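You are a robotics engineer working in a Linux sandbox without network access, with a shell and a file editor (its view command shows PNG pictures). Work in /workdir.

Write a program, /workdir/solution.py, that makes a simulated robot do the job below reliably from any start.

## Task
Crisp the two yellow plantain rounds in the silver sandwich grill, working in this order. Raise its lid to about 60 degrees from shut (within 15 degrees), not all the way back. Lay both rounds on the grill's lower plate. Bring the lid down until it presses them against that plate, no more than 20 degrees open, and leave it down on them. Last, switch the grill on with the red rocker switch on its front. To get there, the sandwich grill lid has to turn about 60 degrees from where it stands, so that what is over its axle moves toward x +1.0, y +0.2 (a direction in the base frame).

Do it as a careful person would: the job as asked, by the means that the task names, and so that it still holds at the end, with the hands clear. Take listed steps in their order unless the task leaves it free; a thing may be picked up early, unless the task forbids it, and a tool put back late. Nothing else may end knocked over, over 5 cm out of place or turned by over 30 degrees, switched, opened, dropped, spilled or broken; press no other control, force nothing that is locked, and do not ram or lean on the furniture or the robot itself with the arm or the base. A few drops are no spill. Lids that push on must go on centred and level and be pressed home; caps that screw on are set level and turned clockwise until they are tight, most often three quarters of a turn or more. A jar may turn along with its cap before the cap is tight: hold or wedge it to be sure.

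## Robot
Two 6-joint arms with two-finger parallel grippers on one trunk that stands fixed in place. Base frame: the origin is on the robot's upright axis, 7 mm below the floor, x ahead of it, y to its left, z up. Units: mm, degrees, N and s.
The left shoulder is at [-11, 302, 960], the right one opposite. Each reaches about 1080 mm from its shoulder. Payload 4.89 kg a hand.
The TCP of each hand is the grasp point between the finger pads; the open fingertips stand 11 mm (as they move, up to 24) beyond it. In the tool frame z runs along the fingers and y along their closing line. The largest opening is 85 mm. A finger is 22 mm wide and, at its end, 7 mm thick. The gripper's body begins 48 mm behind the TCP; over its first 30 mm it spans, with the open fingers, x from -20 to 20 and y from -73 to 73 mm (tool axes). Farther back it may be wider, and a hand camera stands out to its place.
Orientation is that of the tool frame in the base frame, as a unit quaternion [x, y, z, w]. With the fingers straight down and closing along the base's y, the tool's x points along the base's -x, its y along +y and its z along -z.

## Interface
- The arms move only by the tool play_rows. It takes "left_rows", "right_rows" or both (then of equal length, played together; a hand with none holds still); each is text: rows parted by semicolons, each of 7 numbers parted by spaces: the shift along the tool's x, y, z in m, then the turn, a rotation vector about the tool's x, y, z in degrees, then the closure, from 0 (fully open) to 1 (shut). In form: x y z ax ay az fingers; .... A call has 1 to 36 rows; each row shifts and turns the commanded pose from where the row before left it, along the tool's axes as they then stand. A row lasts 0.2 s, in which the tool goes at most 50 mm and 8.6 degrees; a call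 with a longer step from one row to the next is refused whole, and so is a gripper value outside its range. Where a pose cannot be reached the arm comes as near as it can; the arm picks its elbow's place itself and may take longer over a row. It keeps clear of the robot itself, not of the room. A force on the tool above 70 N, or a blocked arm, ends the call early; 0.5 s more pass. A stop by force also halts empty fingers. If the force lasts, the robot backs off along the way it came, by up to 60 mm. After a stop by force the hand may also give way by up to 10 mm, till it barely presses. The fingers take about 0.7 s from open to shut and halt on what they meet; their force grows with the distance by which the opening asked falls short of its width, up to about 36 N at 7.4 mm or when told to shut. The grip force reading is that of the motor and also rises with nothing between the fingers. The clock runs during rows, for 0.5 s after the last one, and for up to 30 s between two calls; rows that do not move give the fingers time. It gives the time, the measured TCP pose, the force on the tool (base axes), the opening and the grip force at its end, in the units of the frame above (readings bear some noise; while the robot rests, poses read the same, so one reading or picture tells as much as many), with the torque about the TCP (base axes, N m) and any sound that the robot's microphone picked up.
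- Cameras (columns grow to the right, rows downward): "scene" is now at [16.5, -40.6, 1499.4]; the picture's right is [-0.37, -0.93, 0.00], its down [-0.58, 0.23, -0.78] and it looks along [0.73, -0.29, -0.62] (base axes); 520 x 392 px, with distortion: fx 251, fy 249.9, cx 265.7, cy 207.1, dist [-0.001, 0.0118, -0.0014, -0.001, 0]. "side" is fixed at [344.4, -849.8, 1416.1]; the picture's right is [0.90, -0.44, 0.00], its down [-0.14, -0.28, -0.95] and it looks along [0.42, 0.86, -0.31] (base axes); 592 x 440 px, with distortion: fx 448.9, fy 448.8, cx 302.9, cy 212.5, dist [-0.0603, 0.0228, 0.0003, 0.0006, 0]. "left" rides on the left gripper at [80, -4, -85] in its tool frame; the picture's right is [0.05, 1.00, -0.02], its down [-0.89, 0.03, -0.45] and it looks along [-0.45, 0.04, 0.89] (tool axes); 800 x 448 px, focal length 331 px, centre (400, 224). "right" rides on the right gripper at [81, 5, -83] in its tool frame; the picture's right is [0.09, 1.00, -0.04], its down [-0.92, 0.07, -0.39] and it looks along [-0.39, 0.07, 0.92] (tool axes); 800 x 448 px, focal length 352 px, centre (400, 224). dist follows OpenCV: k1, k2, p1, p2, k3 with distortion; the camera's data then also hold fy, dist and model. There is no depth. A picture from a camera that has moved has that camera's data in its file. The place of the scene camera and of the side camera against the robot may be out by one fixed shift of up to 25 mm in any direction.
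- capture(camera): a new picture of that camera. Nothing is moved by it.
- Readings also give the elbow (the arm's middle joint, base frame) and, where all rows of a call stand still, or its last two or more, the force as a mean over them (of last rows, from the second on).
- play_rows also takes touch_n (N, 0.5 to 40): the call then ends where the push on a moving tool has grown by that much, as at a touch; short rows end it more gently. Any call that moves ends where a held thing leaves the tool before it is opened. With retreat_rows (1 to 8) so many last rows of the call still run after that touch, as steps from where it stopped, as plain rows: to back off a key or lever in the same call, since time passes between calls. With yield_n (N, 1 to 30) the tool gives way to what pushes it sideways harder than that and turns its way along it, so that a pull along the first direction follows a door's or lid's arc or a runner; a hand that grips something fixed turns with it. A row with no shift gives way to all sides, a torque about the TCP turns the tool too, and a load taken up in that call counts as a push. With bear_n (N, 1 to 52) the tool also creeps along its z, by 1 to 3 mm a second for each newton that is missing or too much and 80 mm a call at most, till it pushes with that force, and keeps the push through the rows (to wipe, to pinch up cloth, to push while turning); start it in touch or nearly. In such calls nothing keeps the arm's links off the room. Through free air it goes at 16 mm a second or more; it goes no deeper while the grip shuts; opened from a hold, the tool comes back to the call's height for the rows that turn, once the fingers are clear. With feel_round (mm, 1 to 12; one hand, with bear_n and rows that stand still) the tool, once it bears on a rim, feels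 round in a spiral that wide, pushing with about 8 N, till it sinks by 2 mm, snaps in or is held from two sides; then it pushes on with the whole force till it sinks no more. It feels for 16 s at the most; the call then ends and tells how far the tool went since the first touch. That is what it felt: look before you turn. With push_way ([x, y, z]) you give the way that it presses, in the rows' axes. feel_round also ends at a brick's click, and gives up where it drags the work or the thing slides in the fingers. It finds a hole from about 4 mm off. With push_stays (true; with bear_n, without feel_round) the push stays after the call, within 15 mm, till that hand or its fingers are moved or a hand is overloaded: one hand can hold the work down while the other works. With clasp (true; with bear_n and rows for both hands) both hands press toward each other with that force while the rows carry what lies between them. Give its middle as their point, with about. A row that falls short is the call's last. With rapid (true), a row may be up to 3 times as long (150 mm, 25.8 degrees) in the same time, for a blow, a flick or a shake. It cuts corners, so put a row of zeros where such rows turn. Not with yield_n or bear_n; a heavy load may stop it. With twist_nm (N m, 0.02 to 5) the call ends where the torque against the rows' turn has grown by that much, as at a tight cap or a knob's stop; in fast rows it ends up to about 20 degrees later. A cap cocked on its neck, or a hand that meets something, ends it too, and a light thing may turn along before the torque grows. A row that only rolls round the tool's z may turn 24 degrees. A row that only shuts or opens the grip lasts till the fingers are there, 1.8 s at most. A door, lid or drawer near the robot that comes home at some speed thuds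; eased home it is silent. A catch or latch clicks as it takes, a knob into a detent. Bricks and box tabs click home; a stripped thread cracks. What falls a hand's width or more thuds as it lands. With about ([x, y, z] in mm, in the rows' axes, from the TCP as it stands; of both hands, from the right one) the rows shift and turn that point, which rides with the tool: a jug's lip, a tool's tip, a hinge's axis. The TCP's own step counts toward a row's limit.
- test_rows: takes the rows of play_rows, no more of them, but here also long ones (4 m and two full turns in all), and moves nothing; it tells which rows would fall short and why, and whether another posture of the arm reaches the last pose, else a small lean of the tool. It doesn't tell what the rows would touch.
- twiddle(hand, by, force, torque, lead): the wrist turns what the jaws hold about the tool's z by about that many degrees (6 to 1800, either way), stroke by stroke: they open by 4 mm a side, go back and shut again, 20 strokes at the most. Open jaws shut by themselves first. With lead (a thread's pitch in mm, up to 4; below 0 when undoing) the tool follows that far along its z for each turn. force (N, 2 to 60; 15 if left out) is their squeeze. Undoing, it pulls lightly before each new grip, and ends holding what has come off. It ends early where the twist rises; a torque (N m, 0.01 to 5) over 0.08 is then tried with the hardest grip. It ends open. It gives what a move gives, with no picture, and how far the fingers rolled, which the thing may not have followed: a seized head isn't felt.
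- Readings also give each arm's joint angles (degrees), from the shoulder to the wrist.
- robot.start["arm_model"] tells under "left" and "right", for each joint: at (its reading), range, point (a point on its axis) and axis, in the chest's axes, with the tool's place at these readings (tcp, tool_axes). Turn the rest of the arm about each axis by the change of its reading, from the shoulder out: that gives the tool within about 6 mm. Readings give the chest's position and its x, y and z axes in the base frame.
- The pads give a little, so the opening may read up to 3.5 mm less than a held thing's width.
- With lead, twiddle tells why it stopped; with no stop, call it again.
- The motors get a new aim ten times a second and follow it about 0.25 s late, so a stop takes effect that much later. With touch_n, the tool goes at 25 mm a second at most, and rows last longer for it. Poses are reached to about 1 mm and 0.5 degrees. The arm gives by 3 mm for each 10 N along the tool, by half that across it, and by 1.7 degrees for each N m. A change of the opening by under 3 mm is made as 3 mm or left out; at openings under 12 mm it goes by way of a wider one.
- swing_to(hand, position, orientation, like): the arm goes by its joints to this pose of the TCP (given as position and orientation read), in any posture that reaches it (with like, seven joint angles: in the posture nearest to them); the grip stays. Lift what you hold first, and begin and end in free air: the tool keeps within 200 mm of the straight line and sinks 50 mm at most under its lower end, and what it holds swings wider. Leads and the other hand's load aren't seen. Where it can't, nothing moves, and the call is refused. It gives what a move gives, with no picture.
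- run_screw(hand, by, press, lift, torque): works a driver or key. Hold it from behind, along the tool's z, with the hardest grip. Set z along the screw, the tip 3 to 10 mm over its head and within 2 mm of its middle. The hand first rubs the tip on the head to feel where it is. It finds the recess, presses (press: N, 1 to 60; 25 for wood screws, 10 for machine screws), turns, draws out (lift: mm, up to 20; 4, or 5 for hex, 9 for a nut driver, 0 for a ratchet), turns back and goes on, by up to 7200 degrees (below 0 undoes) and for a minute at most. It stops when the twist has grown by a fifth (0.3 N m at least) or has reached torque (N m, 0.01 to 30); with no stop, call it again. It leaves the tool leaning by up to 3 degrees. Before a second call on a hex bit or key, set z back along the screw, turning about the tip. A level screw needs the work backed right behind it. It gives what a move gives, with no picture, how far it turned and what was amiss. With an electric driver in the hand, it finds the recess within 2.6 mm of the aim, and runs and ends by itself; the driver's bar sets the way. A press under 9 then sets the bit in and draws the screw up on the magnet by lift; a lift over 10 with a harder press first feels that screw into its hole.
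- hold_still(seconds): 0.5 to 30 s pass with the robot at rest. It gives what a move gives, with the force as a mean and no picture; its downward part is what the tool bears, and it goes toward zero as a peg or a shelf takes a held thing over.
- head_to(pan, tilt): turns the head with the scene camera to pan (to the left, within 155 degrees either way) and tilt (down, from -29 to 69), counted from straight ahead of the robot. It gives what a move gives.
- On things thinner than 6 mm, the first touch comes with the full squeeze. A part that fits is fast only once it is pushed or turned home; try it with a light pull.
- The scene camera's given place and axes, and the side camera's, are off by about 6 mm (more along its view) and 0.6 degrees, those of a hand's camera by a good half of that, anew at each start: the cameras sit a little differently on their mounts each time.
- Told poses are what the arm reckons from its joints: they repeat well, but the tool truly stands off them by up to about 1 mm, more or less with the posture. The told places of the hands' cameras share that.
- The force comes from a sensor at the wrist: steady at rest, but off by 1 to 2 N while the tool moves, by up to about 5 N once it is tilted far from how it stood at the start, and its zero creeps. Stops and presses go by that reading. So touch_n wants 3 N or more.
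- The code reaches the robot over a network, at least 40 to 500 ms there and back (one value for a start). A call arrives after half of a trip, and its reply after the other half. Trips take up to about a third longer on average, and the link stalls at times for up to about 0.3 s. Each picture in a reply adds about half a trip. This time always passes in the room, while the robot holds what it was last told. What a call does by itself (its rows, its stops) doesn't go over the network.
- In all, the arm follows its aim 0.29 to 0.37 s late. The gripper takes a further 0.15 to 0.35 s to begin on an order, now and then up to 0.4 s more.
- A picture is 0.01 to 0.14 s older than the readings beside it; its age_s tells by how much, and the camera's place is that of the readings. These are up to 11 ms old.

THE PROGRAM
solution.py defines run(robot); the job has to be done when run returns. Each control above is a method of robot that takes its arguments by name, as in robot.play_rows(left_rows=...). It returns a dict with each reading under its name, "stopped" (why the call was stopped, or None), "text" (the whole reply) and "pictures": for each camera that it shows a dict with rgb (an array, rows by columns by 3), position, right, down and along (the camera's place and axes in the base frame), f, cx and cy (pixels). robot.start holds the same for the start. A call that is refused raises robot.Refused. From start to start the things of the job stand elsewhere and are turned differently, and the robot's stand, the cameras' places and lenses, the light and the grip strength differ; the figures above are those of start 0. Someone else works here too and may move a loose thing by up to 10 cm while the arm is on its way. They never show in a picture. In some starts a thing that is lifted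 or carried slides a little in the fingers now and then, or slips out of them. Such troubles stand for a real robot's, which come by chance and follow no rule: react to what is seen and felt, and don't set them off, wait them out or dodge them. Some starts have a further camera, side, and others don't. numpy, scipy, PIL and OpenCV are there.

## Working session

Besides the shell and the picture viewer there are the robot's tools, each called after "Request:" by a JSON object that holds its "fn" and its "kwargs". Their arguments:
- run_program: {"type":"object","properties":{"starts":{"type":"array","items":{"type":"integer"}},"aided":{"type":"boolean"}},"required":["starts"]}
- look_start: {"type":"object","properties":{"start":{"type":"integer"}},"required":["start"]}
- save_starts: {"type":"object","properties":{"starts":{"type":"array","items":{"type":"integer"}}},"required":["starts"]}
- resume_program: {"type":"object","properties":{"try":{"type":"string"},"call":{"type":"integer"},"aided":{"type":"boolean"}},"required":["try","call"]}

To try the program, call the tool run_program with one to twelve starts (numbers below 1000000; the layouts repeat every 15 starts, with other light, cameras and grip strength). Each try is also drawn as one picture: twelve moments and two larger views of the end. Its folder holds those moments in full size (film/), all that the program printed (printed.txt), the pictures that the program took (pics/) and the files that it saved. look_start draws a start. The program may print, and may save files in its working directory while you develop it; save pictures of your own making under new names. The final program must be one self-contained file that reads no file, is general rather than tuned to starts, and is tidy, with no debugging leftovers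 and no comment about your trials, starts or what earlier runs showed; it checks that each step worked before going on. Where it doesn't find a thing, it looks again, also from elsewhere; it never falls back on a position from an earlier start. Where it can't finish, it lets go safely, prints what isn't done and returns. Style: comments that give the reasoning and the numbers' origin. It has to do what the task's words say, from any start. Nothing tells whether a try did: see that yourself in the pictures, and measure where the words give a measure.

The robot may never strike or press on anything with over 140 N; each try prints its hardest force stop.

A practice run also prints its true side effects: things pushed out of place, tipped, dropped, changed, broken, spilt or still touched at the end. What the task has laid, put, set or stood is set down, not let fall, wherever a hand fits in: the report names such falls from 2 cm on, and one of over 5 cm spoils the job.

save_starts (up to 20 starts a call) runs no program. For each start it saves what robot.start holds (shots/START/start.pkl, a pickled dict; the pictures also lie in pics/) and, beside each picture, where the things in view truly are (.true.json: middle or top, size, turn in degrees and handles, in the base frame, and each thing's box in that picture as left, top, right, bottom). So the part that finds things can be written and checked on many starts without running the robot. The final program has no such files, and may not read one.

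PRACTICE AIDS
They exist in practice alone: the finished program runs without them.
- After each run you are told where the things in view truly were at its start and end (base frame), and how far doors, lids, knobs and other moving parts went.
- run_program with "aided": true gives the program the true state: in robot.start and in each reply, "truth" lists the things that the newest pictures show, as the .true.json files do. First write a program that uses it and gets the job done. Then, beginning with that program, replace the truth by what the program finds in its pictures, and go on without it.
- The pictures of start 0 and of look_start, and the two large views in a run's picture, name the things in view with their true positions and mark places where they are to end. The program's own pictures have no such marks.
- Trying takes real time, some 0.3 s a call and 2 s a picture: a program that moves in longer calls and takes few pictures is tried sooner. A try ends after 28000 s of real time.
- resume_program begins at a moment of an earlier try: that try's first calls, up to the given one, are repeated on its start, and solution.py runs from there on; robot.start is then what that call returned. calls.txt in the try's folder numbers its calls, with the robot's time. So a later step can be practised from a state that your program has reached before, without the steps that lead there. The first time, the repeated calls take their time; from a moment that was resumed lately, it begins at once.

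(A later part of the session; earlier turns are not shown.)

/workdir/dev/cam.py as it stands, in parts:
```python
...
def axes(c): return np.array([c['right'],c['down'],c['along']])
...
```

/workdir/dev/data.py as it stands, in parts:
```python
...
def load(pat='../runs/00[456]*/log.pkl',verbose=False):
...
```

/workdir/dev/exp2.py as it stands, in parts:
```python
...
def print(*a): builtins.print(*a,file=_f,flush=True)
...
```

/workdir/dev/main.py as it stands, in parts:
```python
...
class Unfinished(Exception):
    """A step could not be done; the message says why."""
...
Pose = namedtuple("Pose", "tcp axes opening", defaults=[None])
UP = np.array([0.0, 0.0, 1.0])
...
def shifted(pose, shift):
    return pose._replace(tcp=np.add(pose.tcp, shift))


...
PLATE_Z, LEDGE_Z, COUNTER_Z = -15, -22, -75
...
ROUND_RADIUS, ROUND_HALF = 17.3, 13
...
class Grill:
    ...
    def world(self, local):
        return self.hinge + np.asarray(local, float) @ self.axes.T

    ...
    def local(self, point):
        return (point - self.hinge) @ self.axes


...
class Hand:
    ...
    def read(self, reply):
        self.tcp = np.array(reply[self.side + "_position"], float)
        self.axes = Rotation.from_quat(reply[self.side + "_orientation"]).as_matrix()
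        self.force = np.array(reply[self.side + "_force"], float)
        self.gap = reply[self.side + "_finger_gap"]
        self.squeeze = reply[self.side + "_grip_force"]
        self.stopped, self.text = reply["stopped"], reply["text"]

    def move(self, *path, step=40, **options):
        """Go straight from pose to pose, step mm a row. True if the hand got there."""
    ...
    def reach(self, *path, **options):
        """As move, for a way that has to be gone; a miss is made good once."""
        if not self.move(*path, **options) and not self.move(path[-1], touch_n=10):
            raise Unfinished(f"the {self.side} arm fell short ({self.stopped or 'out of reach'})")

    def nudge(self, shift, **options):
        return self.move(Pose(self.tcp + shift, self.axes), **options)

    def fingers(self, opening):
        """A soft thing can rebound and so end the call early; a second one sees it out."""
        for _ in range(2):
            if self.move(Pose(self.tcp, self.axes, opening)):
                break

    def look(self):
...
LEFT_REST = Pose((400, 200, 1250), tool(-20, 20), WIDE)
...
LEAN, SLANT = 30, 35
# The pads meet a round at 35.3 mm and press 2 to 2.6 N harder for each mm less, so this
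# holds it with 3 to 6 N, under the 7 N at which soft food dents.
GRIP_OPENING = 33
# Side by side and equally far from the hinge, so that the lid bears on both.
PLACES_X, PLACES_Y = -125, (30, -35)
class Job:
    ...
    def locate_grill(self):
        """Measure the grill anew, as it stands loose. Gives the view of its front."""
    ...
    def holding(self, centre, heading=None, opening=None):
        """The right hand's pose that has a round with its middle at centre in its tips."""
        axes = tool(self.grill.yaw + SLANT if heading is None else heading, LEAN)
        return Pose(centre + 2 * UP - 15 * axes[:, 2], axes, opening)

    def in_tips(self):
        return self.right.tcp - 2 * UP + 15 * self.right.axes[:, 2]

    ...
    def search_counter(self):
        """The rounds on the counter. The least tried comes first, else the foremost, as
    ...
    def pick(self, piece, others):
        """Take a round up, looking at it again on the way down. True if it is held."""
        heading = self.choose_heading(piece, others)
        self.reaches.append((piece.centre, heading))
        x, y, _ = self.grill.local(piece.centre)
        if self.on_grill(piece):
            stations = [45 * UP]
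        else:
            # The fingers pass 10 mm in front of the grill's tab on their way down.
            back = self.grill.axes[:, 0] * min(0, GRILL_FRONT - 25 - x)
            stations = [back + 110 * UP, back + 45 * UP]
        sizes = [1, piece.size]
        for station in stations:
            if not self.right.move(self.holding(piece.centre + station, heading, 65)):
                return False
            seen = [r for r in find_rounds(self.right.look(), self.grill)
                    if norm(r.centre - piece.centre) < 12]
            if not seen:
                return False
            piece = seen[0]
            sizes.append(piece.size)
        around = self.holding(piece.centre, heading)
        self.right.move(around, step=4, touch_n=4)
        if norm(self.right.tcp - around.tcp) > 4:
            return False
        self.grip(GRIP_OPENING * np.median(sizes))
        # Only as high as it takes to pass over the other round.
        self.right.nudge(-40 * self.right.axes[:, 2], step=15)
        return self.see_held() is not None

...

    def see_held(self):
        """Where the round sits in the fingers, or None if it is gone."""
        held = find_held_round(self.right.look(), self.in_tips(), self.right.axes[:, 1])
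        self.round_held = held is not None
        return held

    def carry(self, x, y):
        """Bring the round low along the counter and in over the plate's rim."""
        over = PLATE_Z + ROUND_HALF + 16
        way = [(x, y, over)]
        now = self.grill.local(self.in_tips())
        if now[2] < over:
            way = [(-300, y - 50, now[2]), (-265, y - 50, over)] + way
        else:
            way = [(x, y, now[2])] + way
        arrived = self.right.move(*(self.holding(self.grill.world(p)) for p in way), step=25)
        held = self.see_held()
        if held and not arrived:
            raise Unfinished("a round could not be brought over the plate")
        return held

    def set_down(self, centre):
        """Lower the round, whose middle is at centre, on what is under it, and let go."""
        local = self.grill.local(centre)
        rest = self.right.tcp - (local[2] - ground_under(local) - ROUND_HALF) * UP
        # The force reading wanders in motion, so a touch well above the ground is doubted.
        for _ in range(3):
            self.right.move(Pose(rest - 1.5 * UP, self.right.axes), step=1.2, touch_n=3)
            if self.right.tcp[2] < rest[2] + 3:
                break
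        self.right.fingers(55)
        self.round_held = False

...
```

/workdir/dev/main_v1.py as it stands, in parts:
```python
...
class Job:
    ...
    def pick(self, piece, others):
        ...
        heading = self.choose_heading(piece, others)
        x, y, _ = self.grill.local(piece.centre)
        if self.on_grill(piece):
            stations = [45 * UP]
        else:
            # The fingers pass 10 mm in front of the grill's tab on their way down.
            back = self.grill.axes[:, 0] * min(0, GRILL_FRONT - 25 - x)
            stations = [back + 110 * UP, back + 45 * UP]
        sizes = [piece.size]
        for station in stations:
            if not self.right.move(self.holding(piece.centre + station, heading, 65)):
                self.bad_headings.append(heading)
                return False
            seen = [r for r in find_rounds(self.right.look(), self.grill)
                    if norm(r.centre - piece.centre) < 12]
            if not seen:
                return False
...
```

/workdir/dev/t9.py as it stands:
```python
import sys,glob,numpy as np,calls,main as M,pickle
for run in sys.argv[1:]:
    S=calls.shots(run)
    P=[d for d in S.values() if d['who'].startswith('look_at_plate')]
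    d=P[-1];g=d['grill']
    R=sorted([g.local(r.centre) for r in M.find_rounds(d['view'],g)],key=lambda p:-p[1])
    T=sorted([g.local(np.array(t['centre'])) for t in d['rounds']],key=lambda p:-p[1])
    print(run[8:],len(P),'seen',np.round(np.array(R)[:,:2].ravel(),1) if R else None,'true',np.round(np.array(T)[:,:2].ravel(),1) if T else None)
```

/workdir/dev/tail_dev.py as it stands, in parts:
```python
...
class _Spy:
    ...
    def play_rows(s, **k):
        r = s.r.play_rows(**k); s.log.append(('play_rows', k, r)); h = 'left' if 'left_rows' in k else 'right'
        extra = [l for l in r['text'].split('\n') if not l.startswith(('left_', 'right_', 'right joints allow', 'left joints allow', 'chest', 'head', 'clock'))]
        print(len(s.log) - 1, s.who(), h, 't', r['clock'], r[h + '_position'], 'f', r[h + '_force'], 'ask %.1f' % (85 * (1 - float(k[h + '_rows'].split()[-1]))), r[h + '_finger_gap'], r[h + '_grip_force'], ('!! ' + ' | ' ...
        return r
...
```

```bash
cd /workdir; ls runs | tail -4; python3 - <<'E'
import pickle
L=pickle.load(open('runs/009_start13/calls.pkl','rb'))
r=L[22][2];print([k for k in r], r['text'][:300])
E
cat solution.py | head -20
```

```text
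009_start6
009_start9
010_start13
011_start13
['stopped', 'text', 'taken', 'truth', 'pictures'] taken
def run(robot):
    def f(a,dx=0):
        return robot.play_rows(right_rows='0 0 0 0 0 %f %.6f'%(dx,1-a/85))
    r=robot.test_rows(right_rows='0 0 0 0 0 0 0.2');print(list(r.keys()),r['text'][:200])
    quick='right_finger_gap' in r
    s=1
    for a in (33,33,33.4,33.4,33.8,33.8,33,33,32,32,31,31):
        f(85);s=-s
        t0=robot.hold_still(seconds=0.5)['clock']
        R=[f(a,0.3*s)]
        for k in range(10 if quick else 6): R.append(robot.test_rows(right_rows='0 0 0 0 0 0 0.2') if quick else robot.capture(camera='scene'))
        print(a,'t %.1f-%.1f'%(R[0]['clock']-t0,R[-1]['clock']-t0),' '.join('%.1f/%.1f%s'%(r['right_finger_gap'],r['right_grip_force'],'S' if r['stopped'] else '') for r in R))
```

```bash
cd /workdir && cat > solution.py <<'E'
def run(robot):
    t=[robot.start['clock']]
    def f(*asks):
        r=robot.play_rows(right_rows='; '.join('0 0 0 0 0 0 %.6f'%(1-a/85) for a in asks))
        dt=r['clock']-t[0];t[0]=r['clock']
        return '%.1f/%.1f%s'%(r['right_finger_gap'],r['right_grip_force'],'S' if r['stopped'] else ''),dt,r
    for a in (32.0,32.4,32.8,33.2):
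        o=[]
        for k in range(12):
            x,dt,r=f(a);f(65)
            o.append('%s(%.1f)'%(x,dt))
        print(a,' '.join(o))
E
```

```text
(no output)
```

Request:
{"fn": "resume_program", "kwargs": {"try": "009_start13", "call": 19}}

```text
start 13: the program ran to its end; ended at 168 s after 96 calls; force stops 0; side effects: round broken; grill lid is still touched; picture: runs/012_start13/film.png
truly, at the start (base frame, mm): sandwich grill lid middle [803.0, -148.0, 998.0], turned to -0.0 degrees (shut 0.0, open 100.0); fried plantain round middle [613.0, -312.0, 919.0], turned -92.0 degrees; fried plantain round middle [523.0, -297.0, 919.0], turned 116.0 degrees; sandwich grill switch middle [718.0, -247.0, 936.0], turned to -7.0 degrees (shut -7.0, open 7.0); front right burner grate middle [466.0, 201.0, 920.0], turned -84.0 degrees; front right burner cap middle [466.0, 201.0, 918.0], turned -84.0 degrees
truly, at the end (base frame, mm): sandwich grill lid middle [874.0, -138.0, 1089.0], turned to 59.8 degrees (shut 0.0, open 100.0); fried plantain round middle [613.0, -312.0, 919.0], turned -92.0 degrees; sandwich grill plate top [810.0, -147.0, 966.0], turned -82.0 degrees; fried plantain round middle [524.0, -297.0, 919.0], turned 114.0 degrees; sandwich grill switch middle [718.0, -247.0, 936.0], turned to -7.0 degrees (shut -7.0, open 7.0); sandwich grill plug middle [1013.0, -117.0, 1055.0], turned -86.0 degrees; sandwich grill middle [801.0, -149.0, 949.0], turned -82.0 degrees; coffee maker switch middle [798.0, -397.0, 958.0], turned to -7.0 degrees (shut -7.0, open 7.0); sandwich grill cord middle [944.0, -131.0, 938.0]; coffee maker plug middle [1030.0, -342.0, 1136.0], turned -86.0 degrees; coffee maker lid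 middle [858.0, -467.0, 1158.0], turned to -0.0 degrees (shut 0.0, open 100.0); coffee maker middle [858.0, -470.0, 1029.0], turned -4.0 degrees; coffee maker cord middle [986.0, -343.0, 966.0]
truly, parts that move: sandwich grill lid turns from 0 (shut) to 100 (open) degrees: -0 at the start, -0 to 59.8 on the way, 59.8 at the end; sandwich grill switch turns from -7 (shut) to 7 (open) degrees: -7 at the start, -7 to -7 on the way, -7 at the end; coffee maker switch turns from -7 (shut) to 7 (open) degrees: -7 at the start, -7 to -7 on the way, -7 at the end; coffee maker lid turns from 0 (shut) to 100 (open) degrees: -0 at the start, -0 to -0 on the way, -0 at the end
32.0 31.2/23.9(2.0) 32.4/0.3(1.4) 32.4/0.0(1.5) 32.8/0.3(1.5) 32.0/1.5(1.4) 32.4/1.5(1.5) 32.4/0.8(1.3) 32.4/0.3(1.5) 32.4/0.0(1.4) 32.8/0.6(1.5) 32.0/1.3(1.5) 32.4/0.4(1.2)
32.4 32.4/0.1(1.3) 32.4/0.5(1.5) 32.4/0.1(1.4) 32.8/0.1(1.3) 32.8/0.4(1.5) 32.8/0.1(1.4) 32.8/0.0(1.5) 32.8/0.1(1.5) 32.8/0.0(1.4) 32.8/0.1(1.3) 32.8/0.1(1.5) 32.8/0.1(1.4)
32.8 32.8/0.1(1.5) 32.8/0.0(1.5) 32.8/0.0(1.4) 32.8/0.1(1.5) 32.8/0.0(1.5) 32.8/0.0(1.4) 32.8/0.0(1.7) 32.8/0.0(1.5) 32.8/0.1(1.4) 32.8/0.0(1.3) 32.8/0.0(1.5) 32.8/0.1(1.4)
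33.2 33.6/0.1(1.5) 33.6/0.1(1.7) 33.6/0.0(1.4) 33.6/0.0(1.4) 33.6/0.1(1.5) 33.6/0.0(1.4) 33.6/0.1(1.5) 33.6/0.0(1.9) 33.6/0.1(1.5) 33.6/0.1(1.3) 33.6/0.0(1.5) 33.6/0.1(1.4)
```

```bash
cd /workdir/dev && python3 - <<'E'
import pickle,glob,numpy as np
from scipy.spatial.transform import Rotation
rows=[]
for run in sorted(glob.glob('../runs/00[789]*')):
    L=pickle.load(open(run+'/calls.pkl','rb'));prev=85;seen=[]
    for i,(m,k,r) in enumerate(L):
        if m=='play_rows' and 'right_rows' in k:
            ask=85*(1-float(k['right_rows'].split()[-1]))
            if 32<ask<34 and prev>60:
                b=L[i-1][2];tcp=np.array(b['right_position']);ax=Rotation.from_quat(b['right_orientation']).as_matrix()
                t=min([t for t in L[i-2][2]['truth'] if 'round' in t['name']],key=lambda t:np.linalg.norm(np.array(t['centre'])-tcp))
                loc=(np.array(t['centre'])-tcp)@ax
                hd=np.degrees(np.arctan2(ax[1,2],ax[0,2]))
                ev=bool(r['stopped']) or r['right_grip_force']>9
                rows.append((ev,r['right_grip_force'],'%s %d w%d loc %s yaw %3.0f ask %.1f %.1f/%.1f dt %.1f'%(run[8:].replace('_start','/'),i,t['size'][0],np.round(loc,1),(t['yaw']-hd)%180,ask,r['right_finger_gap'],r['right_grip_force'],r['clock']-b['clock'])))
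            prev=ask
for e,f,s in sorted(rows): print('EVENT' if e else '     ',s)
E
```

```text
      009/9 20 w35 loc [ 2.2  0.3 16.2] yaw  97 ask 33.1 34.0/1.9 dt 1.6
      008/5 37 w35 loc [ 1.3  1.2 17.5] yaw 102 ask 33.0 34.0/2.6 dt 2.3
      009/3 20 w35 loc [ 0.4 -1.  17.1] yaw  66 ask 32.9 33.9/2.6 dt 1.8
      009/6 47 w35 loc [ 1.7 -0.3 16.5] yaw 133 ask 33.0 34.1/2.8 dt 1.5
      008/13 37 w35 loc [ 0.9  0.7 18.1] yaw  78 ask 32.9 34.0/2.9 dt 1.3
      008/0 20 w35 loc [ 1.7 -0.5 17.2] yaw 169 ask 33.0 34.4/3.1 dt 1.6
      008/1 20 w35 loc [-0.5  0.2 17.8] yaw 136 ask 33.1 34.0/3.1 dt 1.5
      009/3 37 w36 loc [ 1.9 -0.5 16.4] yaw  74 ask 33.0 34.5/3.1 dt 1.9
      008/11 46 w36 loc [-0.2 -0.4 16.1] yaw  85 ask 32.9 34.6/3.3 dt 1.8
      007/8 37 w35 loc [ 1.   0.4 17.9] yaw  27 ask 33.0 34.1/3.4 dt 1.5
      007/7 37 w36 loc [ 1.3 -1.2 18.1] yaw 114 ask 32.8 34.4/3.5 dt 1.5
      008/11 20 w35 loc [-0.1 -1.1 16.1] yaw  11 ask 33.1 34.6/3.6 dt 1.7
      008/12 37 w36 loc [ 1.6 -0.3 17.9] yaw  84 ask 32.9 34.0/3.7 dt 1.8
      007/10 20 w35 loc [ 1.8  0.2 16.4] yaw   2 ask 33.1 34.4/3.8 dt 1.7
      007/10 37 w36 loc [ 1.7  0.2 16.4] yaw 119 ask 33.1 34.4/3.8 dt 1.6
      008/12 20 w35 loc [ 0.8  0.7 17.2] yaw 141 ask 32.9 34.4/3.8 dt 1.7
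      007/7 20 w35 loc [ 2.2 -1.1 18. ] yaw 151 ask 33.0 34.4/3.9 dt 1.5
      007/8 20 w36 loc [ 0.9  0.2 16.2] yaw 140 ask 33.0 34.8/3.9 dt 1.5
      009/2 20 w35 loc [ 1.8  1.  17.9] yaw   6 ask 33.1 34.6/4.0 dt 1.7
      009/4 37 w35 loc [ 2.  -0.4 17. ] yaw   5 ask 33.1 33.9/4.1 dt 1.7
      009/6 20 w36 loc [ 1.9 -0.6 18.3] yaw  72 ask 32.7 34.4/4.1 dt 2.2
      009/14 20 w36 loc [ 0.5  0.3 15.9] yaw 170 ask 33.1 34.4/4.2 dt 1.5
      008/5 20 w36 loc [ 1.5  1.  17.6] yaw 162 ask 32.9 34.8/4.3 dt 1.3
      009/6 34 w35 loc [ 1.4 -0.6 17.2] yaw 175 ask 33.0 34.4/4.5 dt 2.2
      009/13 20 w36 loc [ 1.8  0.1 19.7] yaw 102 ask 32.9 33.6/5.5 dt 1.6
      008/1 37 w36 loc [ 0.3  1.3 14.9] yaw 116 ask 33.0 33.6/6.0 dt 1.3
      009/4 20 w36 loc [ 2.4  0.  15.7] yaw 122 ask 33.0 33.6/6.0 dt 1.8
EVENT 009/13 37 w35 loc [ 0.5  0.  19.1] yaw  77 ask 33.0 33.6/0.0 dt 2.1
EVENT 009/14 37 w35 loc [ 1.1 -0.  15.5] yaw 129 ask 32.9 32.8/0.0 dt 3.2
EVENT 009/2 37 w36 loc [ 0.6  0.1 17.1] yaw 151 ask 33.0 42.5/0.1 dt 2.4
EVENT 008/0 37 w36 loc [ 1.9 -1.4 17.6] yaw  53 ask 32.7 33.6/0.2 dt 2.8
EVENT 008/13 20 w36 loc [ 1.3  0.2 18.2] yaw 102 ask 33.0 34.4/1.9 dt 2.4
EVENT 009/9 37 w36 loc [ 0.9 -0.7 17. ] yaw  82 ask 33.0 28.9/20.7 dt 1.6
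```

```bash
cd /workdir && cat > solution.py <<'E'
def run(robot):
    def f(*asks):
        return robot.play_rows(right_rows='; '.join('0 0 0 0 0 0 %.6f'%(1-a/85) for a in asks))
    a=36.0;f(42);events=0
    while a>27 and events<3:
        o=[];F=[]
        for k in range(8):
            r=f(a);r2=f(a);f(42)
            F+=[r['right_grip_force'],r2['right_grip_force']]
            o.append('%.0f:%.0f,%.0f'%(10*(r['right_finger_gap']-a),10*F[-2],10*F[-1]))
            if r['stopped'] or r2['stopped'] or max(F)>8: o.append('EVENT');events+=1;break
            if k==1 and max(F)<0.25: break
        print('%.1f'%a,' '.join(o) if len(o)>2 or 'EVENT' in o else '-',end='\n' if len(o)>2 else ' ')
        a-=0.2
E
```

```text
(no output)
```

Request:
{"fn": "resume_program", "kwargs": {"try": "009_start2", "call": 19}}

```text
start 2: the program ran to its end; ended at 661 s after 493 calls; force stops 0; side effects: round broken; grill lid is still touched; picture: runs/013_start2/film.png
truly, at the start (base frame, mm): sandwich grill lid middle [832.0, -137.0, 1002.0], turned to -0.0 degrees (shut 0.0, open 100.0); fried plantain round middle [473.0, -221.0, 923.0], turned 32.0 degrees; fried plantain round middle [494.0, -380.0, 923.0], turned 156.0 degrees; sandwich grill switch middle [743.0, -232.0, 940.0], turned to -7.0 degrees (shut -7.0, open 7.0); front right burner grate middle [503.0, 226.0, 924.0], turned -89.0 degrees; front right burner cap middle [503.0, 226.0, 922.0], turned -89.0 degrees
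truly, at the end (base frame, mm): sandwich grill lid middle [903.0, -129.0, 1093.0], turned to 59.9 degrees (shut 0.0, open 100.0); fried plantain round middle [474.0, -222.0, 923.0], turned 29.0 degrees; sandwich grill plate top [839.0, -136.0, 970.0], turned -84.0 degrees; fried plantain round middle [494.0, -380.0, 923.0], turned 156.0 degrees; sandwich grill switch middle [743.0, -232.0, 940.0], turned to -7.0 degrees (shut -7.0, open 7.0); sandwich grill plug middle [1043.0, -113.0, 1058.0], turned -88.0 degrees; sandwich grill middle [831.0, -137.0, 953.0], turned -84.0 degrees; sandwich grill cord middle [974.0, -125.0, 942.0]; coffee maker plug middle [1051.0, -338.0, 1140.0], turned -88.0 degrees; coffee maker lid middle [875.0, -457.0, 1162.0], turned to -0.0 degrees (shut 0.0, open 100.0); coffee maker switch middle [817.0, -384.0, 962.0], turned to -7.0 degrees (shut -7.0, open 7.0); coffee maker cord middle [1007.0, -338.0, 970.0]; coffee maker middle [875.0, -460.0, 1033.0], turned -6.0 degrees; front right burner knob middle [354.0, 184.0, 836.0], turned to 0.0 degrees (shut 0.0, open 190.0)
truly, parts that move: sandwich grill lid turns from 0 (shut) to 100 (open) degrees: -0 at the start, -0 to 60 on the way, 59.9 at the end; sandwich grill switch turns from -7 (shut) to 7 (open) degrees: -7 at the start, -7 to -7 on the way, -7 at the end; front right burner knob turns from 0 (shut) to 190 (open) degrees: 0 at the start, 0 to 0 on the way, 0 at the end; back right burner knob turns from 0 (shut) to 190 (open) degrees: 0 at the start, 0 to 0 on the way, 0 at the end; coffee maker switch turns from -7 (shut) to 7 (open) degrees: -7 at the start, -7 to -7 on the way, -7 at the end; coffee maker lid turns from 0 (shut) to 100 (open) degrees: -0 at the start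, -0 to -0 on the way, -0 at the end
36.0 - 35.8 - 35.6 - 35.4 2:10,14 2:5,6 6:6,0 6:5,0 6:1,1 6:1,0 6:1,1 6:0,0
35.2 1:13,10 4:8,12 4:8,7 8:4,5 1:11,16 4:14,9 4:11,12 8:9,7
35.0 3:14,15 6:9,9 6:9,6 3:20,17 6:12,10 6:7,11 10:9,8 3:12,10
34.8 8:14,14 8:5,6 5:21,20 8:6,11 8:5,17 5:17,17 5:14,7 8:15,8
34.6 7:14,16 7:10,12 7:24,23 7:14,16 10:13,6 7:21,15 7:14,13 3:23,24
34.4 5:1,1 EVENT 34.2 - 34.0 - 33.8 - 33.6 - 33.4 - 33.2 - 33.0 - 32.8 - 32.6 - 32.4 - 32.2 - 32.0 0:5,11 0:2,3 0:3,4 0:0,1 0:1,0 0:0,1 0:1,0 0:1,0
31.8 - 31.6 - 31.4 3:12,17 3:2,16 6:12,13 6:9,2 3:17,13 3:14,11 6:7,11 6:7,6
31.2 5:20,12 5:7,9 8:6,12 1:17,24 5:12,6 8:8,11 8:9,9 5:17,18
31.0 7:11,8 10:8,8 7:19,18 7:12,13 10:10,9 3:18,22 7:12,4 10:11,10
30.8 5:16,11 9:11,13 5:24,23 9:12,10 5:23,24 9:16,12 5:30,27 9:13,15
30.6 7:27,25 43:0,1 EVENT
30.4 - 30.2 - 30.0 - 29.8 - 29.6 - 29.4 -2:10,9 -2:4,5 -2:0,0 -2:1,0 -2:2,0 -2:1,2 -2:0,1 -2:0,1
29.2 - 29.0 - 28.8 - 28.6 2:17,15 6:9,13 6:9,12 2:27,25 2:13,12 6:12,12 6:8,5 2:14,17
28.4 4:9,8 8:10,5 4:15,23 4:9,11 8:10,1 4:23,22 4:8,13 8:7,7
28.2 6:20,25 6:10,14 6:21,24 6:13,12 10:11,13 6:25,22 6:12,11 6:30,28
28.0 40:1,0 EVENT
```

```bash
cd /workdir/dev && python3 - <<'E'
s=open('main.py').read()
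def rep(a,b):
    global s
    assert s.count(a)==1,(s.count(a),a)
    s=s.replace(a,b)
rep('''        """A soft thing can rebound and so end the call early; a second one sees it out."""
        for _ in range(2):
            if self.move(Pose(self.tcp, self.axes, opening)):
                break
''','''        self.move(Pose(self.tcp, self.axes, opening))
''')
old=s[s.index("# The pads meet a round at 35.3"):s.index("# Side by side and equally")]
rep(old,'')
old=s[s.index("        self.grip(GRIP_OPENING"):s.index("    def see_held")]
rep(old,'''        if not self.grip(2 * ROUND_RADIUS * np.median(sizes)):
            return False
        # Only as high as it takes to pass over the other round.
        self.right.reach(shifted(around, -40 * around.axes[:, 2]), step=10)
        return self.see_held() is not None

    def grip(self, width):
        """Feel for a round of about this width and hold it lightly. True if it is met.

        Asked for 1 mm less than its width, the jaws drive in with 20 N, and soft food
        dents from 7 N. Within that millimetre they press with 0.5 to 2.5 N, plenty for
        25 g. So they close 0.3 mm further each time, and open in between because they
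        can't make a step of under 3 mm. Empty, they read up to 0.3 N.
        """
        felt = 0
        # A round is 1.5 mm wider over its corners, and its size is seen to 0.5 mm.
        for opening in np.arange(width + 2, width - 3, -0.3):
            self.right.fingers(opening)
            if self.right.squeeze > 0.3:
                felt += self.right.squeeze
            if felt > 0.85:     # one clear touch, or a step past a faint one
                self.round_held = True
                return True
            self.right.fingers(width + 8)
        return False

''')
rep("sizes = [1, piece.size]","sizes = [piece.size]")
old=s[s.index("    def carry(self"):s.index("    def set_down")]
rep(old,'''    def carry(self, x, y):
        """Bring the round low along the counter and in over the plate's rim, so that it
        can't fall far. Gives the round as it is then held, or None if it was lost."""
        over = PLATE_Z + ROUND_HALF + 16
        for _ in range(4):
            now = self.grill.local(self.in_tips())
            way = [(x, y, max(now[2], over)), (x, y, over)]
            if now[2] < over - 3:
                way = [(-300, y - 50, now[2]), (-265, y - 50, over)] + way
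            arrived = self.right.move(*(self.holding(self.grill.world(p)) for p in way), step=25)
            held = self.see_held()
            if arrived or not held:
                return held
        raise Unfinished("a round could not be brought over the plate")

''')
open('main.py','w').write(s)
E
grep -n "bad_headings\|GRIP_OPENING" main.py; sed -i '/self.bad_headings = \[\]/d' main.py
cat > brief.py <<'E'
import sys,re,glob
for d in sys.argv[1:]:
    L=open(d+'/full.txt').read().split('\n');o=[];sw=[];g=[]
    for l in L:
        m=re.match(r'(\d+) (\S+) (\w+) t (\S+) (\[.*?\]) f (\[.*?\]) ask (\S+) (\S+) (\S+) ?(.*)',l)
        if m:
            n,who,h,t,p,f,ask,gap,gf,ex=m.groups()
            if who.startswith('fingers<grip'):
                if float(ask)<39: g.append((ask,gf))
            elif g: o.append(f'grip {len(g)}x {g[-1][0]} '+','.join(x[1] for x in g[-3:])+'>'+gf);g=[]
            if who.startswith('carry'): o.append('c'+gf)
            if who.startswith('nudge<press'): sw.append(eval(f)[0])
            if ex and not(who.startswith('set_down') and 'as much as' in ex and 'heard' not in ex) and ex!='!! heard: click': o.append(f'[{n} {who.split("<")[0]} {re.sub(r"stopped in |; the commanded.*|.(right|left) hand.","",ex[3:])[:70]}]')
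        elif 'None' in l and 'find_rounds' not in l or 'False' in l: o.append(l.strip()[:30])
    print(d.split('/')[-1],'; '.join(o)[:900],'| switch',len(sw),round(max(sw)-min(sw),1) if sw else None)
E
python3 -c "import main" && cat main.py tail_dev.py > ../solution.py
```

```text
741:                self.bad_headings = []
```

Request:
{"fn": "run_program", "kwargs": {"starts": [9,13,2,6,14], "aided": true}}

```text
start 9: the program ran to its end; ended at 163 s after 98 calls; force stops 0; side effects: none; picture: runs/014_start9/film.png
truly, at the start (base frame, mm): sandwich grill lid middle [835.0, -139.0, 999.0], turned to -0.0 degrees (shut 0.0, open 100.0); fried plantain round middle [507.0, -275.0, 920.0], turned 115.0 degrees; fried plantain round middle [576.0, -265.0, 920.0], turned -81.0 degrees; sandwich grill switch middle [741.0, -229.0, 938.0], turned to -7.0 degrees (shut -7.0, open 7.0)
truly, at the end (base frame, mm): sandwich grill lid middle [837.0, -139.0, 1010.0], turned to 5.7 degrees (shut 0.0, open 100.0); fried plantain round middle [823.0, -109.0, 980.0], turned 136.0 degrees; sandwich grill plate top [842.0, -139.0, 967.0], turned -87.0 degrees; fried plantain round middle [826.0, -175.0, 980.0], turned -60.0 degrees; sandwich grill switch middle [741.0, -229.0, 937.0], turned to 7.0 degrees (shut -7.0, open 7.0); front right burner grate middle [530.0, 252.0, 921.0], turned -93.0 degrees; front right burner cap middle [530.0, 252.0, 919.0], turned -93.0 degrees; front right burner knob middle [376.0, 208.0, 833.0], turned to 0.0 degrees (shut 0.0, open 190.0); back right burner knob middle [378.0, 295.0, 833.0], turned to 0.0 degrees (shut 0.0, open 190.0)
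truly, parts that move: sandwich grill lid turns from 0 (shut) to 100 (open) degrees: -0 at the start, -0 to 59.8 on the way, 5.7 at the end; sandwich grill switch turns from -7 (shut) to 7 (open) degrees: -7 at the start, -7 to 7 on the way, 7 at the end; front right burner knob turns from 0 (shut) to 190 (open) degrees: 0 at the start, 0 to 0 on the way, 0 at the end; back right burner knob turns from 0 (shut) to 190 (open) degrees: 0 at the start, 0 to 0 on the way, 0 at the end; coffee maker switch turns from -7 (shut) to 7 (open) degrees: -7 at the start, -7 to -7 on the way, -7 at the end; coffee maker lid turns from 0 (shut) to 100 (open) degrees: -0 at the start, -0 to -0 on the way, -0 at the end
Done: the lid lies on both rounds at 6 degrees, the lamp is lit.

start 13: the program ran to its end; ended at 140 s after 88 calls; force stops 0; side effects: none; picture: runs/014_start13/film.png
truly, at the start (base frame, mm): sandwich grill lid middle [803.0, -148.0, 998.0], turned to -0.0 degrees (shut 0.0, open 100.0); fried plantain round middle [613.0, -312.0, 919.0], turned -92.0 degrees; fried plantain round middle [523.0, -297.0, 919.0], turned 116.0 degrees; sandwich grill switch middle [718.0, -247.0, 936.0], turned to -7.0 degrees (shut -7.0, open 7.0); front right burner grate middle [466.0, 201.0, 920.0], turned -84.0 degrees; front right burner cap middle [466.0, 201.0, 918.0], turned -84.0 degrees
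truly, at the end (base frame, mm): sandwich grill lid middle [805.0, -148.0, 1009.0], turned to 5.5 degrees (shut 0.0, open 100.0); fried plantain round middle [797.0, -184.0, 979.0], turned -58.0 degrees; fried plantain round middle [789.0, -120.0, 979.0], turned 145.0 degrees; sandwich grill switch middle [718.0, -247.0, 936.0], turned to 7.0 degrees (shut -7.0, open 7.0); front right burner grate middle [466.0, 201.0, 920.0], turned -84.0 degrees; front right burner cap middle [466.0, 201.0, 918.0], turned -84.0 degrees; front right burner knob middle [313.0, 154.0, 832.0], turned to 0.0 degrees (shut 0.0, open 190.0); back right burner knob middle [307.0, 241.0, 832.0], turned to 0.0 degrees (shut 0.0, open 190.0); hood fan switch middle [635.0, 200.0, 1613.0], turned to -7.0 degrees (shut -7.0, open 7.0); hood light switch middle [640.0, 131.0, 1613.0], turned to -7.0 degrees (shut -7.0, open 7.0); back right burner grate middle [701.0, 229.0, 920.0], turned -88.0 degrees; back right burner cap middle [701.0, 228.0, 918.0], turned -88.0 degrees
truly, parts that move: sandwich grill lid turns from 0 (shut) to 100 (open) degrees: -0 at the start, -0 to 60 on the way, 5.5 at the end; sandwich grill switch turns from -7 (shut) to 7 (open) degrees: -7 at the start, -7 to 7 on the way, 7 at the end; front right burner knob turns from 0 (shut) to 190 (open) degrees: 0 at the start, 0 to 0 on the way, 0 at the end; back right burner knob turns from 0 (shut) to 190 (open) degrees: 0 at the start, 0 to 0 on the way, 0 at the end; coffee maker switch turns from -7 (shut) to 7 (open) degrees: -7 at the start, -7 to -7 on the way, -7 at the end; coffee maker lid turns from 0 (shut) to 100 (open) degrees: -0 at the start, -0 to -0 on the way, -0 at the end; hood fan switch turns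 from -7 (shut) to 7 (open) degrees: -7 at the start, -7 to -7 on the way, -7 at the end; hood light switch turns from -7 (shut) to 7 (open) degrees: -7 at the start, -7 to -7 on the way, -7 at the end
Done: the lid lies on both rounds at 5 degrees, the lamp is lit.

start 2: the program ran to its end; ended at 152 s after 86 calls; force stops 0; side effects: none; picture: runs/014_start2/film.png
truly, at the start (base frame, mm): sandwich grill lid middle [832.0, -137.0, 1002.0], turned to -0.0 degrees (shut 0.0, open 100.0); fried plantain round middle [473.0, -221.0, 923.0], turned 32.0 degrees; fried plantain round middle [494.0, -380.0, 923.0], turned 156.0 degrees; sandwich grill switch middle [743.0, -232.0, 940.0], turned to -7.0 degrees (shut -7.0, open 7.0); front right burner grate middle [503.0, 226.0, 924.0], turned -89.0 degrees; front right burner cap middle [503.0, 226.0, 922.0], turned -89.0 degrees
truly, at the end (base frame, mm): sandwich grill lid middle [834.0, -136.0, 1013.0], turned to 5.6 degrees (shut 0.0, open 100.0); fried plantain round middle [818.0, -106.0, 983.0], turned 48.0 degrees; sandwich grill plate top [839.0, -136.0, 970.0], turned -84.0 degrees; fried plantain round middle [826.0, -173.0, 983.0], turned -167.0 degrees; sandwich grill switch middle [743.0, -232.0, 940.0], turned to 7.0 degrees (shut -7.0, open 7.0); front right burner grate middle [503.0, 226.0, 924.0], turned -89.0 degrees; front right burner cap middle [503.0, 226.0, 922.0], turned -89.0 degrees; front right burner knob middle [354.0, 184.0, 836.0], turned to 0.0 degrees (shut 0.0, open 190.0); back right burner knob middle [351.0, 271.0, 836.0], turned to 0.0 degrees (shut 0.0, open 190.0)
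truly, parts that move: sandwich grill lid turns from 0 (shut) to 100 (open) degrees: -0 at the start, -0 to 60.3 on the way, 5.6 at the end; sandwich grill switch turns from -7 (shut) to 7 (open) degrees: -7 at the start, -7 to 7 on the way, 7 at the end; front right burner knob turns from 0 (shut) to 190 (open) degrees: 0 at the start, 0 to 0 on the way, 0 at the end; back right burner knob turns from 0 (shut) to 190 (open) degrees: 0 at the start, 0 to 0 on the way, 0 at the end; coffee maker switch turns from -7 (shut) to 7 (open) degrees: -7 at the start, -7 to -7 on the way, -7 at the end; coffee maker lid turns from 0 (shut) to 100 (open) degrees: -0 at the start, -0 to -0 on the way, -0 at the end
Done: the lid lies on both rounds at 5 degrees, the lamp is lit.

start 6: the program ran to its end; ended at 144 s after 83 calls; force stops 0; side effects: none; picture: runs/014_start6/film.png
truly, at the start (base frame, mm): sandwich grill lid middle [882.0, -72.0, 1001.0], turned to -0.0 degrees (shut 0.0, open 100.0); fried plantain round middle [618.0, -372.0, 923.0], turned -1.0 degrees; fried plantain round middle [556.0, -230.0, 923.0], turned 93.0 degrees; sandwich grill switch middle [798.0, -171.0, 940.0], turned to -7.0 degrees (shut -7.0, open 7.0)
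truly, at the end (base frame, mm): sandwich grill lid middle [884.0, -71.0, 1013.0], turned to 5.6 degrees (shut 0.0, open 100.0); fried plantain round middle [879.0, -108.0, 983.0], turned 38.0 degrees; sandwich grill plate top [889.0, -70.0, 970.0], turned -81.0 degrees; fried plantain round middle [868.0, -45.0, 983.0], turned 117.0 degrees; sandwich grill switch middle [798.0, -171.0, 940.0], turned to 7.0 degrees (shut -7.0, open 7.0); front right burner grate middle [543.0, 280.0, 923.0], turned -85.0 degrees; front right burner cap middle [543.0, 280.0, 922.0], turned -85.0 degrees; front right burner knob middle [389.0, 226.0, 836.0], turned to 0.0 degrees (shut 0.0, open 190.0); back right burner knob middle [382.0, 312.0, 836.0], turned to 0.0 degrees (shut 0.0, open 190.0)
truly, parts that move: sandwich grill lid turns from 0 (shut) to 100 (open) degrees: -0 at the start, -0 to 60.1 on the way, 5.6 at the end; sandwich grill switch turns from -7 (shut) to 7 (open) degrees: -7 at the start, -7 to 7 on the way, 7 at the end; front right burner knob turns from 0 (shut) to 190 (open) degrees: 0 at the start, 0 to 0 on the way, 0 at the end; back right burner knob turns from 0 (shut) to 190 (open) degrees: 0 at the start, 0 to 0 on the way, 0 at the end; coffee maker switch turns from -7 (shut) to 7 (open) degrees: -7 at the start, -7 to -7 on the way, -7 at the end; coffee maker lid turns from 0 (shut) to 100 (open) degrees: -0 at the start, -0 to -0 on the way, -0 at the end; microwave door turns from 0 (shut) to 100 (open) degrees: 0 at the start, 0 to 0 on the way, 0 at the end
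Done: the lid lies on both rounds at 6 degrees, the lamp is lit.

start 14: the program ran to its end; ended at 174 s after 89 calls; force stops 0; side effects: none; picture: runs/014_start14/film.png
truly, at the start (base frame, mm): sandwich grill lid middle [883.0, -144.0, 994.0], turned to -0.0 degrees (shut 0.0, open 100.0); fried plantain round middle [748.0, -554.0, 916.0], turned 117.0 degrees; fried plantain round middle [718.0, -401.0, 916.0], turned -8.0 degrees; sandwich grill switch middle [799.0, -243.0, 933.0], turned to -7.0 degrees (shut -7.0, open 7.0); hood light switch middle [716.0, 133.0, 1610.0], turned to -7.0 degrees (shut -7.0, open 7.0)
truly, at the end (base frame, mm): sandwich grill lid middle [885.0, -143.0, 1005.0], turned to 5.6 degrees (shut 0.0, open 100.0); fried plantain round middle [881.0, -179.0, 975.0], turned 173.0 degrees; sandwich grill plate top [890.0, -143.0, 963.0], turned -81.0 degrees; fried plantain round middle [870.0, -116.0, 975.0], turned 35.0 degrees; sandwich grill switch middle [799.0, -243.0, 933.0], turned to 7.0 degrees (shut -7.0, open 7.0); front right burner grate middle [532.0, 214.0, 916.0], turned -97.0 degrees; front right burner cap middle [532.0, 214.0, 915.0], turned -97.0 degrees; back right burner knob middle [382.0, 239.0, 829.0], turned to 0.0 degrees (shut 0.0, open 190.0); front right burner knob middle [389.0, 153.0, 829.0], turned to 0.0 degrees (shut 0.0, open 190.0)
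truly, parts that move: sandwich grill lid turns from 0 (shut) to 100 (open) degrees: -0 at the start, -0 to 60.1 on the way, 5.6 at the end; sandwich grill switch turns from -7 (shut) to 7 (open) degrees: -7 at the start, -7 to 7 on the way, 7 at the end; hood light switch turns from -7 (shut) to 7 (open) degrees: -7 at the start, -7 to -7 on the way, -7 at the end; back right burner knob turns from 0 (shut) to 190 (open) degrees: 0 at the start, 0 to 0 on the way, 0 at the end; front right burner knob turns from 0 (shut) to 190 (open) degrees: 0 at the start, 0 to 0 on the way, 0 at the end; coffee maker switch turns from -7 (shut) to 7 (open) degrees: -7 at the start, -7 to -7 on the way, -7 at the end; coffee maker lid turns from 0 (shut) to 100 (open) degrees: -0 at the start, -0 to -0 on the way, -0 at the end; microwave door turns from 0 (shut) to 100 (open) degrees: 0 at the start, 0 to 0 on the way, 0 at the end
Done: the lid lies on both rounds at 6 degrees, the lamp is lit.
```

```bash
cd /workdir && python3 dev/brief.py runs/014_*; cd dev; python3 t9.py ../runs/014*; cp main.py main_v2.py
```

```text
014_start13 grip 6x 34.9 0.1,0.5,1.0>0.2; c0.1; grip 7x 34.7 0.2,0.0,1.0>0.7; c1.2 | switch 5 3.3
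014_start14 grip 5x 35.3 0.0,0.1,1.2>1.1; c1.3; grip 8x 34.6 0.1,0.0,0.6>1.4; c1.3 | switch 6 6.9
014_start2 grip 7x 34.8 0.3,0.7,1.9>1.2; c1.8; grip 5x 35.3 0.2,0.0,1.4>1.4; c0.8 | switch 5 1.9
014_start6 grip 5x 35.1 0.1,0.8,0.8>0.5; c0.6; grip 5x 35.5 0.1,0.0,1.2>0.9; c0.9 | switch 6 4.1
014_start9 grip 10x 34.1 0.1,0.7,1.1>0.8; c0.6; grip 8x 34.5 0.0,0.7,0.9>1.0; c0.7 | switch 5 2.4
014_start13 2 seen [-125.8   29.5 -127.6  -34.8] true [-124.    29.7 -125.8  -34.8]
014_start14 2 seen [-123.1   30.2 -122.6  -34. ] true [-123.4   29.4 -122.7  -34.6]
014_start2 2 seen [-125.1   31.7 -124.6  -35.2] true [-125.6   31.2 -125.2  -36.3]
014_start6 2 seen [-122.5   30.5 -121.6  -34.2] true [-124.3   27.6 -123.4  -36.3]
014_start9 2 seen [-125.3   31.2 -125.4  -34.4] true [-125.4   30.4 -126.4  -35.6]
```

```bash
cd /workdir/dev && cat > stress.py <<'E'


def run(robot):
    job = Job(robot); rng = np.random.default_rng(int(robot.start['left_position'][0] * 10))
    job.left.reach(LEFT_REST); job.locate_grill(); g = job.grill; R = job.right
    rounds = job.search_counter(); out = []
    base = job.choose_heading
    spots = [(-400, -60), (-400, -200)]
    rounds.sort(key=lambda r: -r.centre[1])
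    for n in range(24):
        k = n % len(rounds); piece = rounds[k]; job.reaches = []
        job.choose_heading = lambda p, o: base(p, o) + (rng.uniform(-25, 25) if n > 1 else 0)
        ok = job.pick(piece, [r for r in rounds if r is not piece]); held = None
        if ok:
            z = g.local(job.in_tips())[2]
            if any(norm(r.centre[:2] - g.world((*spots[k], 0))[:2]) < 75 for r in rounds if r is not piece): spots[k] = (-320, spots[k][1])
            arrived = R.move(*(job.holding(g.world(p)) for p in ((-300, -100, z), (-420, -130, z), (*spots[k], z))), step=25)
            held = job.see_held()
            if held:
                job.set_down(held.centre)
                rounds[k] = piece._replace(centre=np.r_[held.centre[:2], piece.centre[2]])
        out.append('ok' if held else 'LOST' if ok else 'NOPICK')
        R.nudge(50 * UP)
        if not held:
            rounds = sorted(job.search_counter(), key=lambda r: -r.centre[1])
            if not rounds: break
    print(' '.join(out))
E
cat main.py stress.py tail_dev.py > ../solution.py
```

```text
(no output)
```

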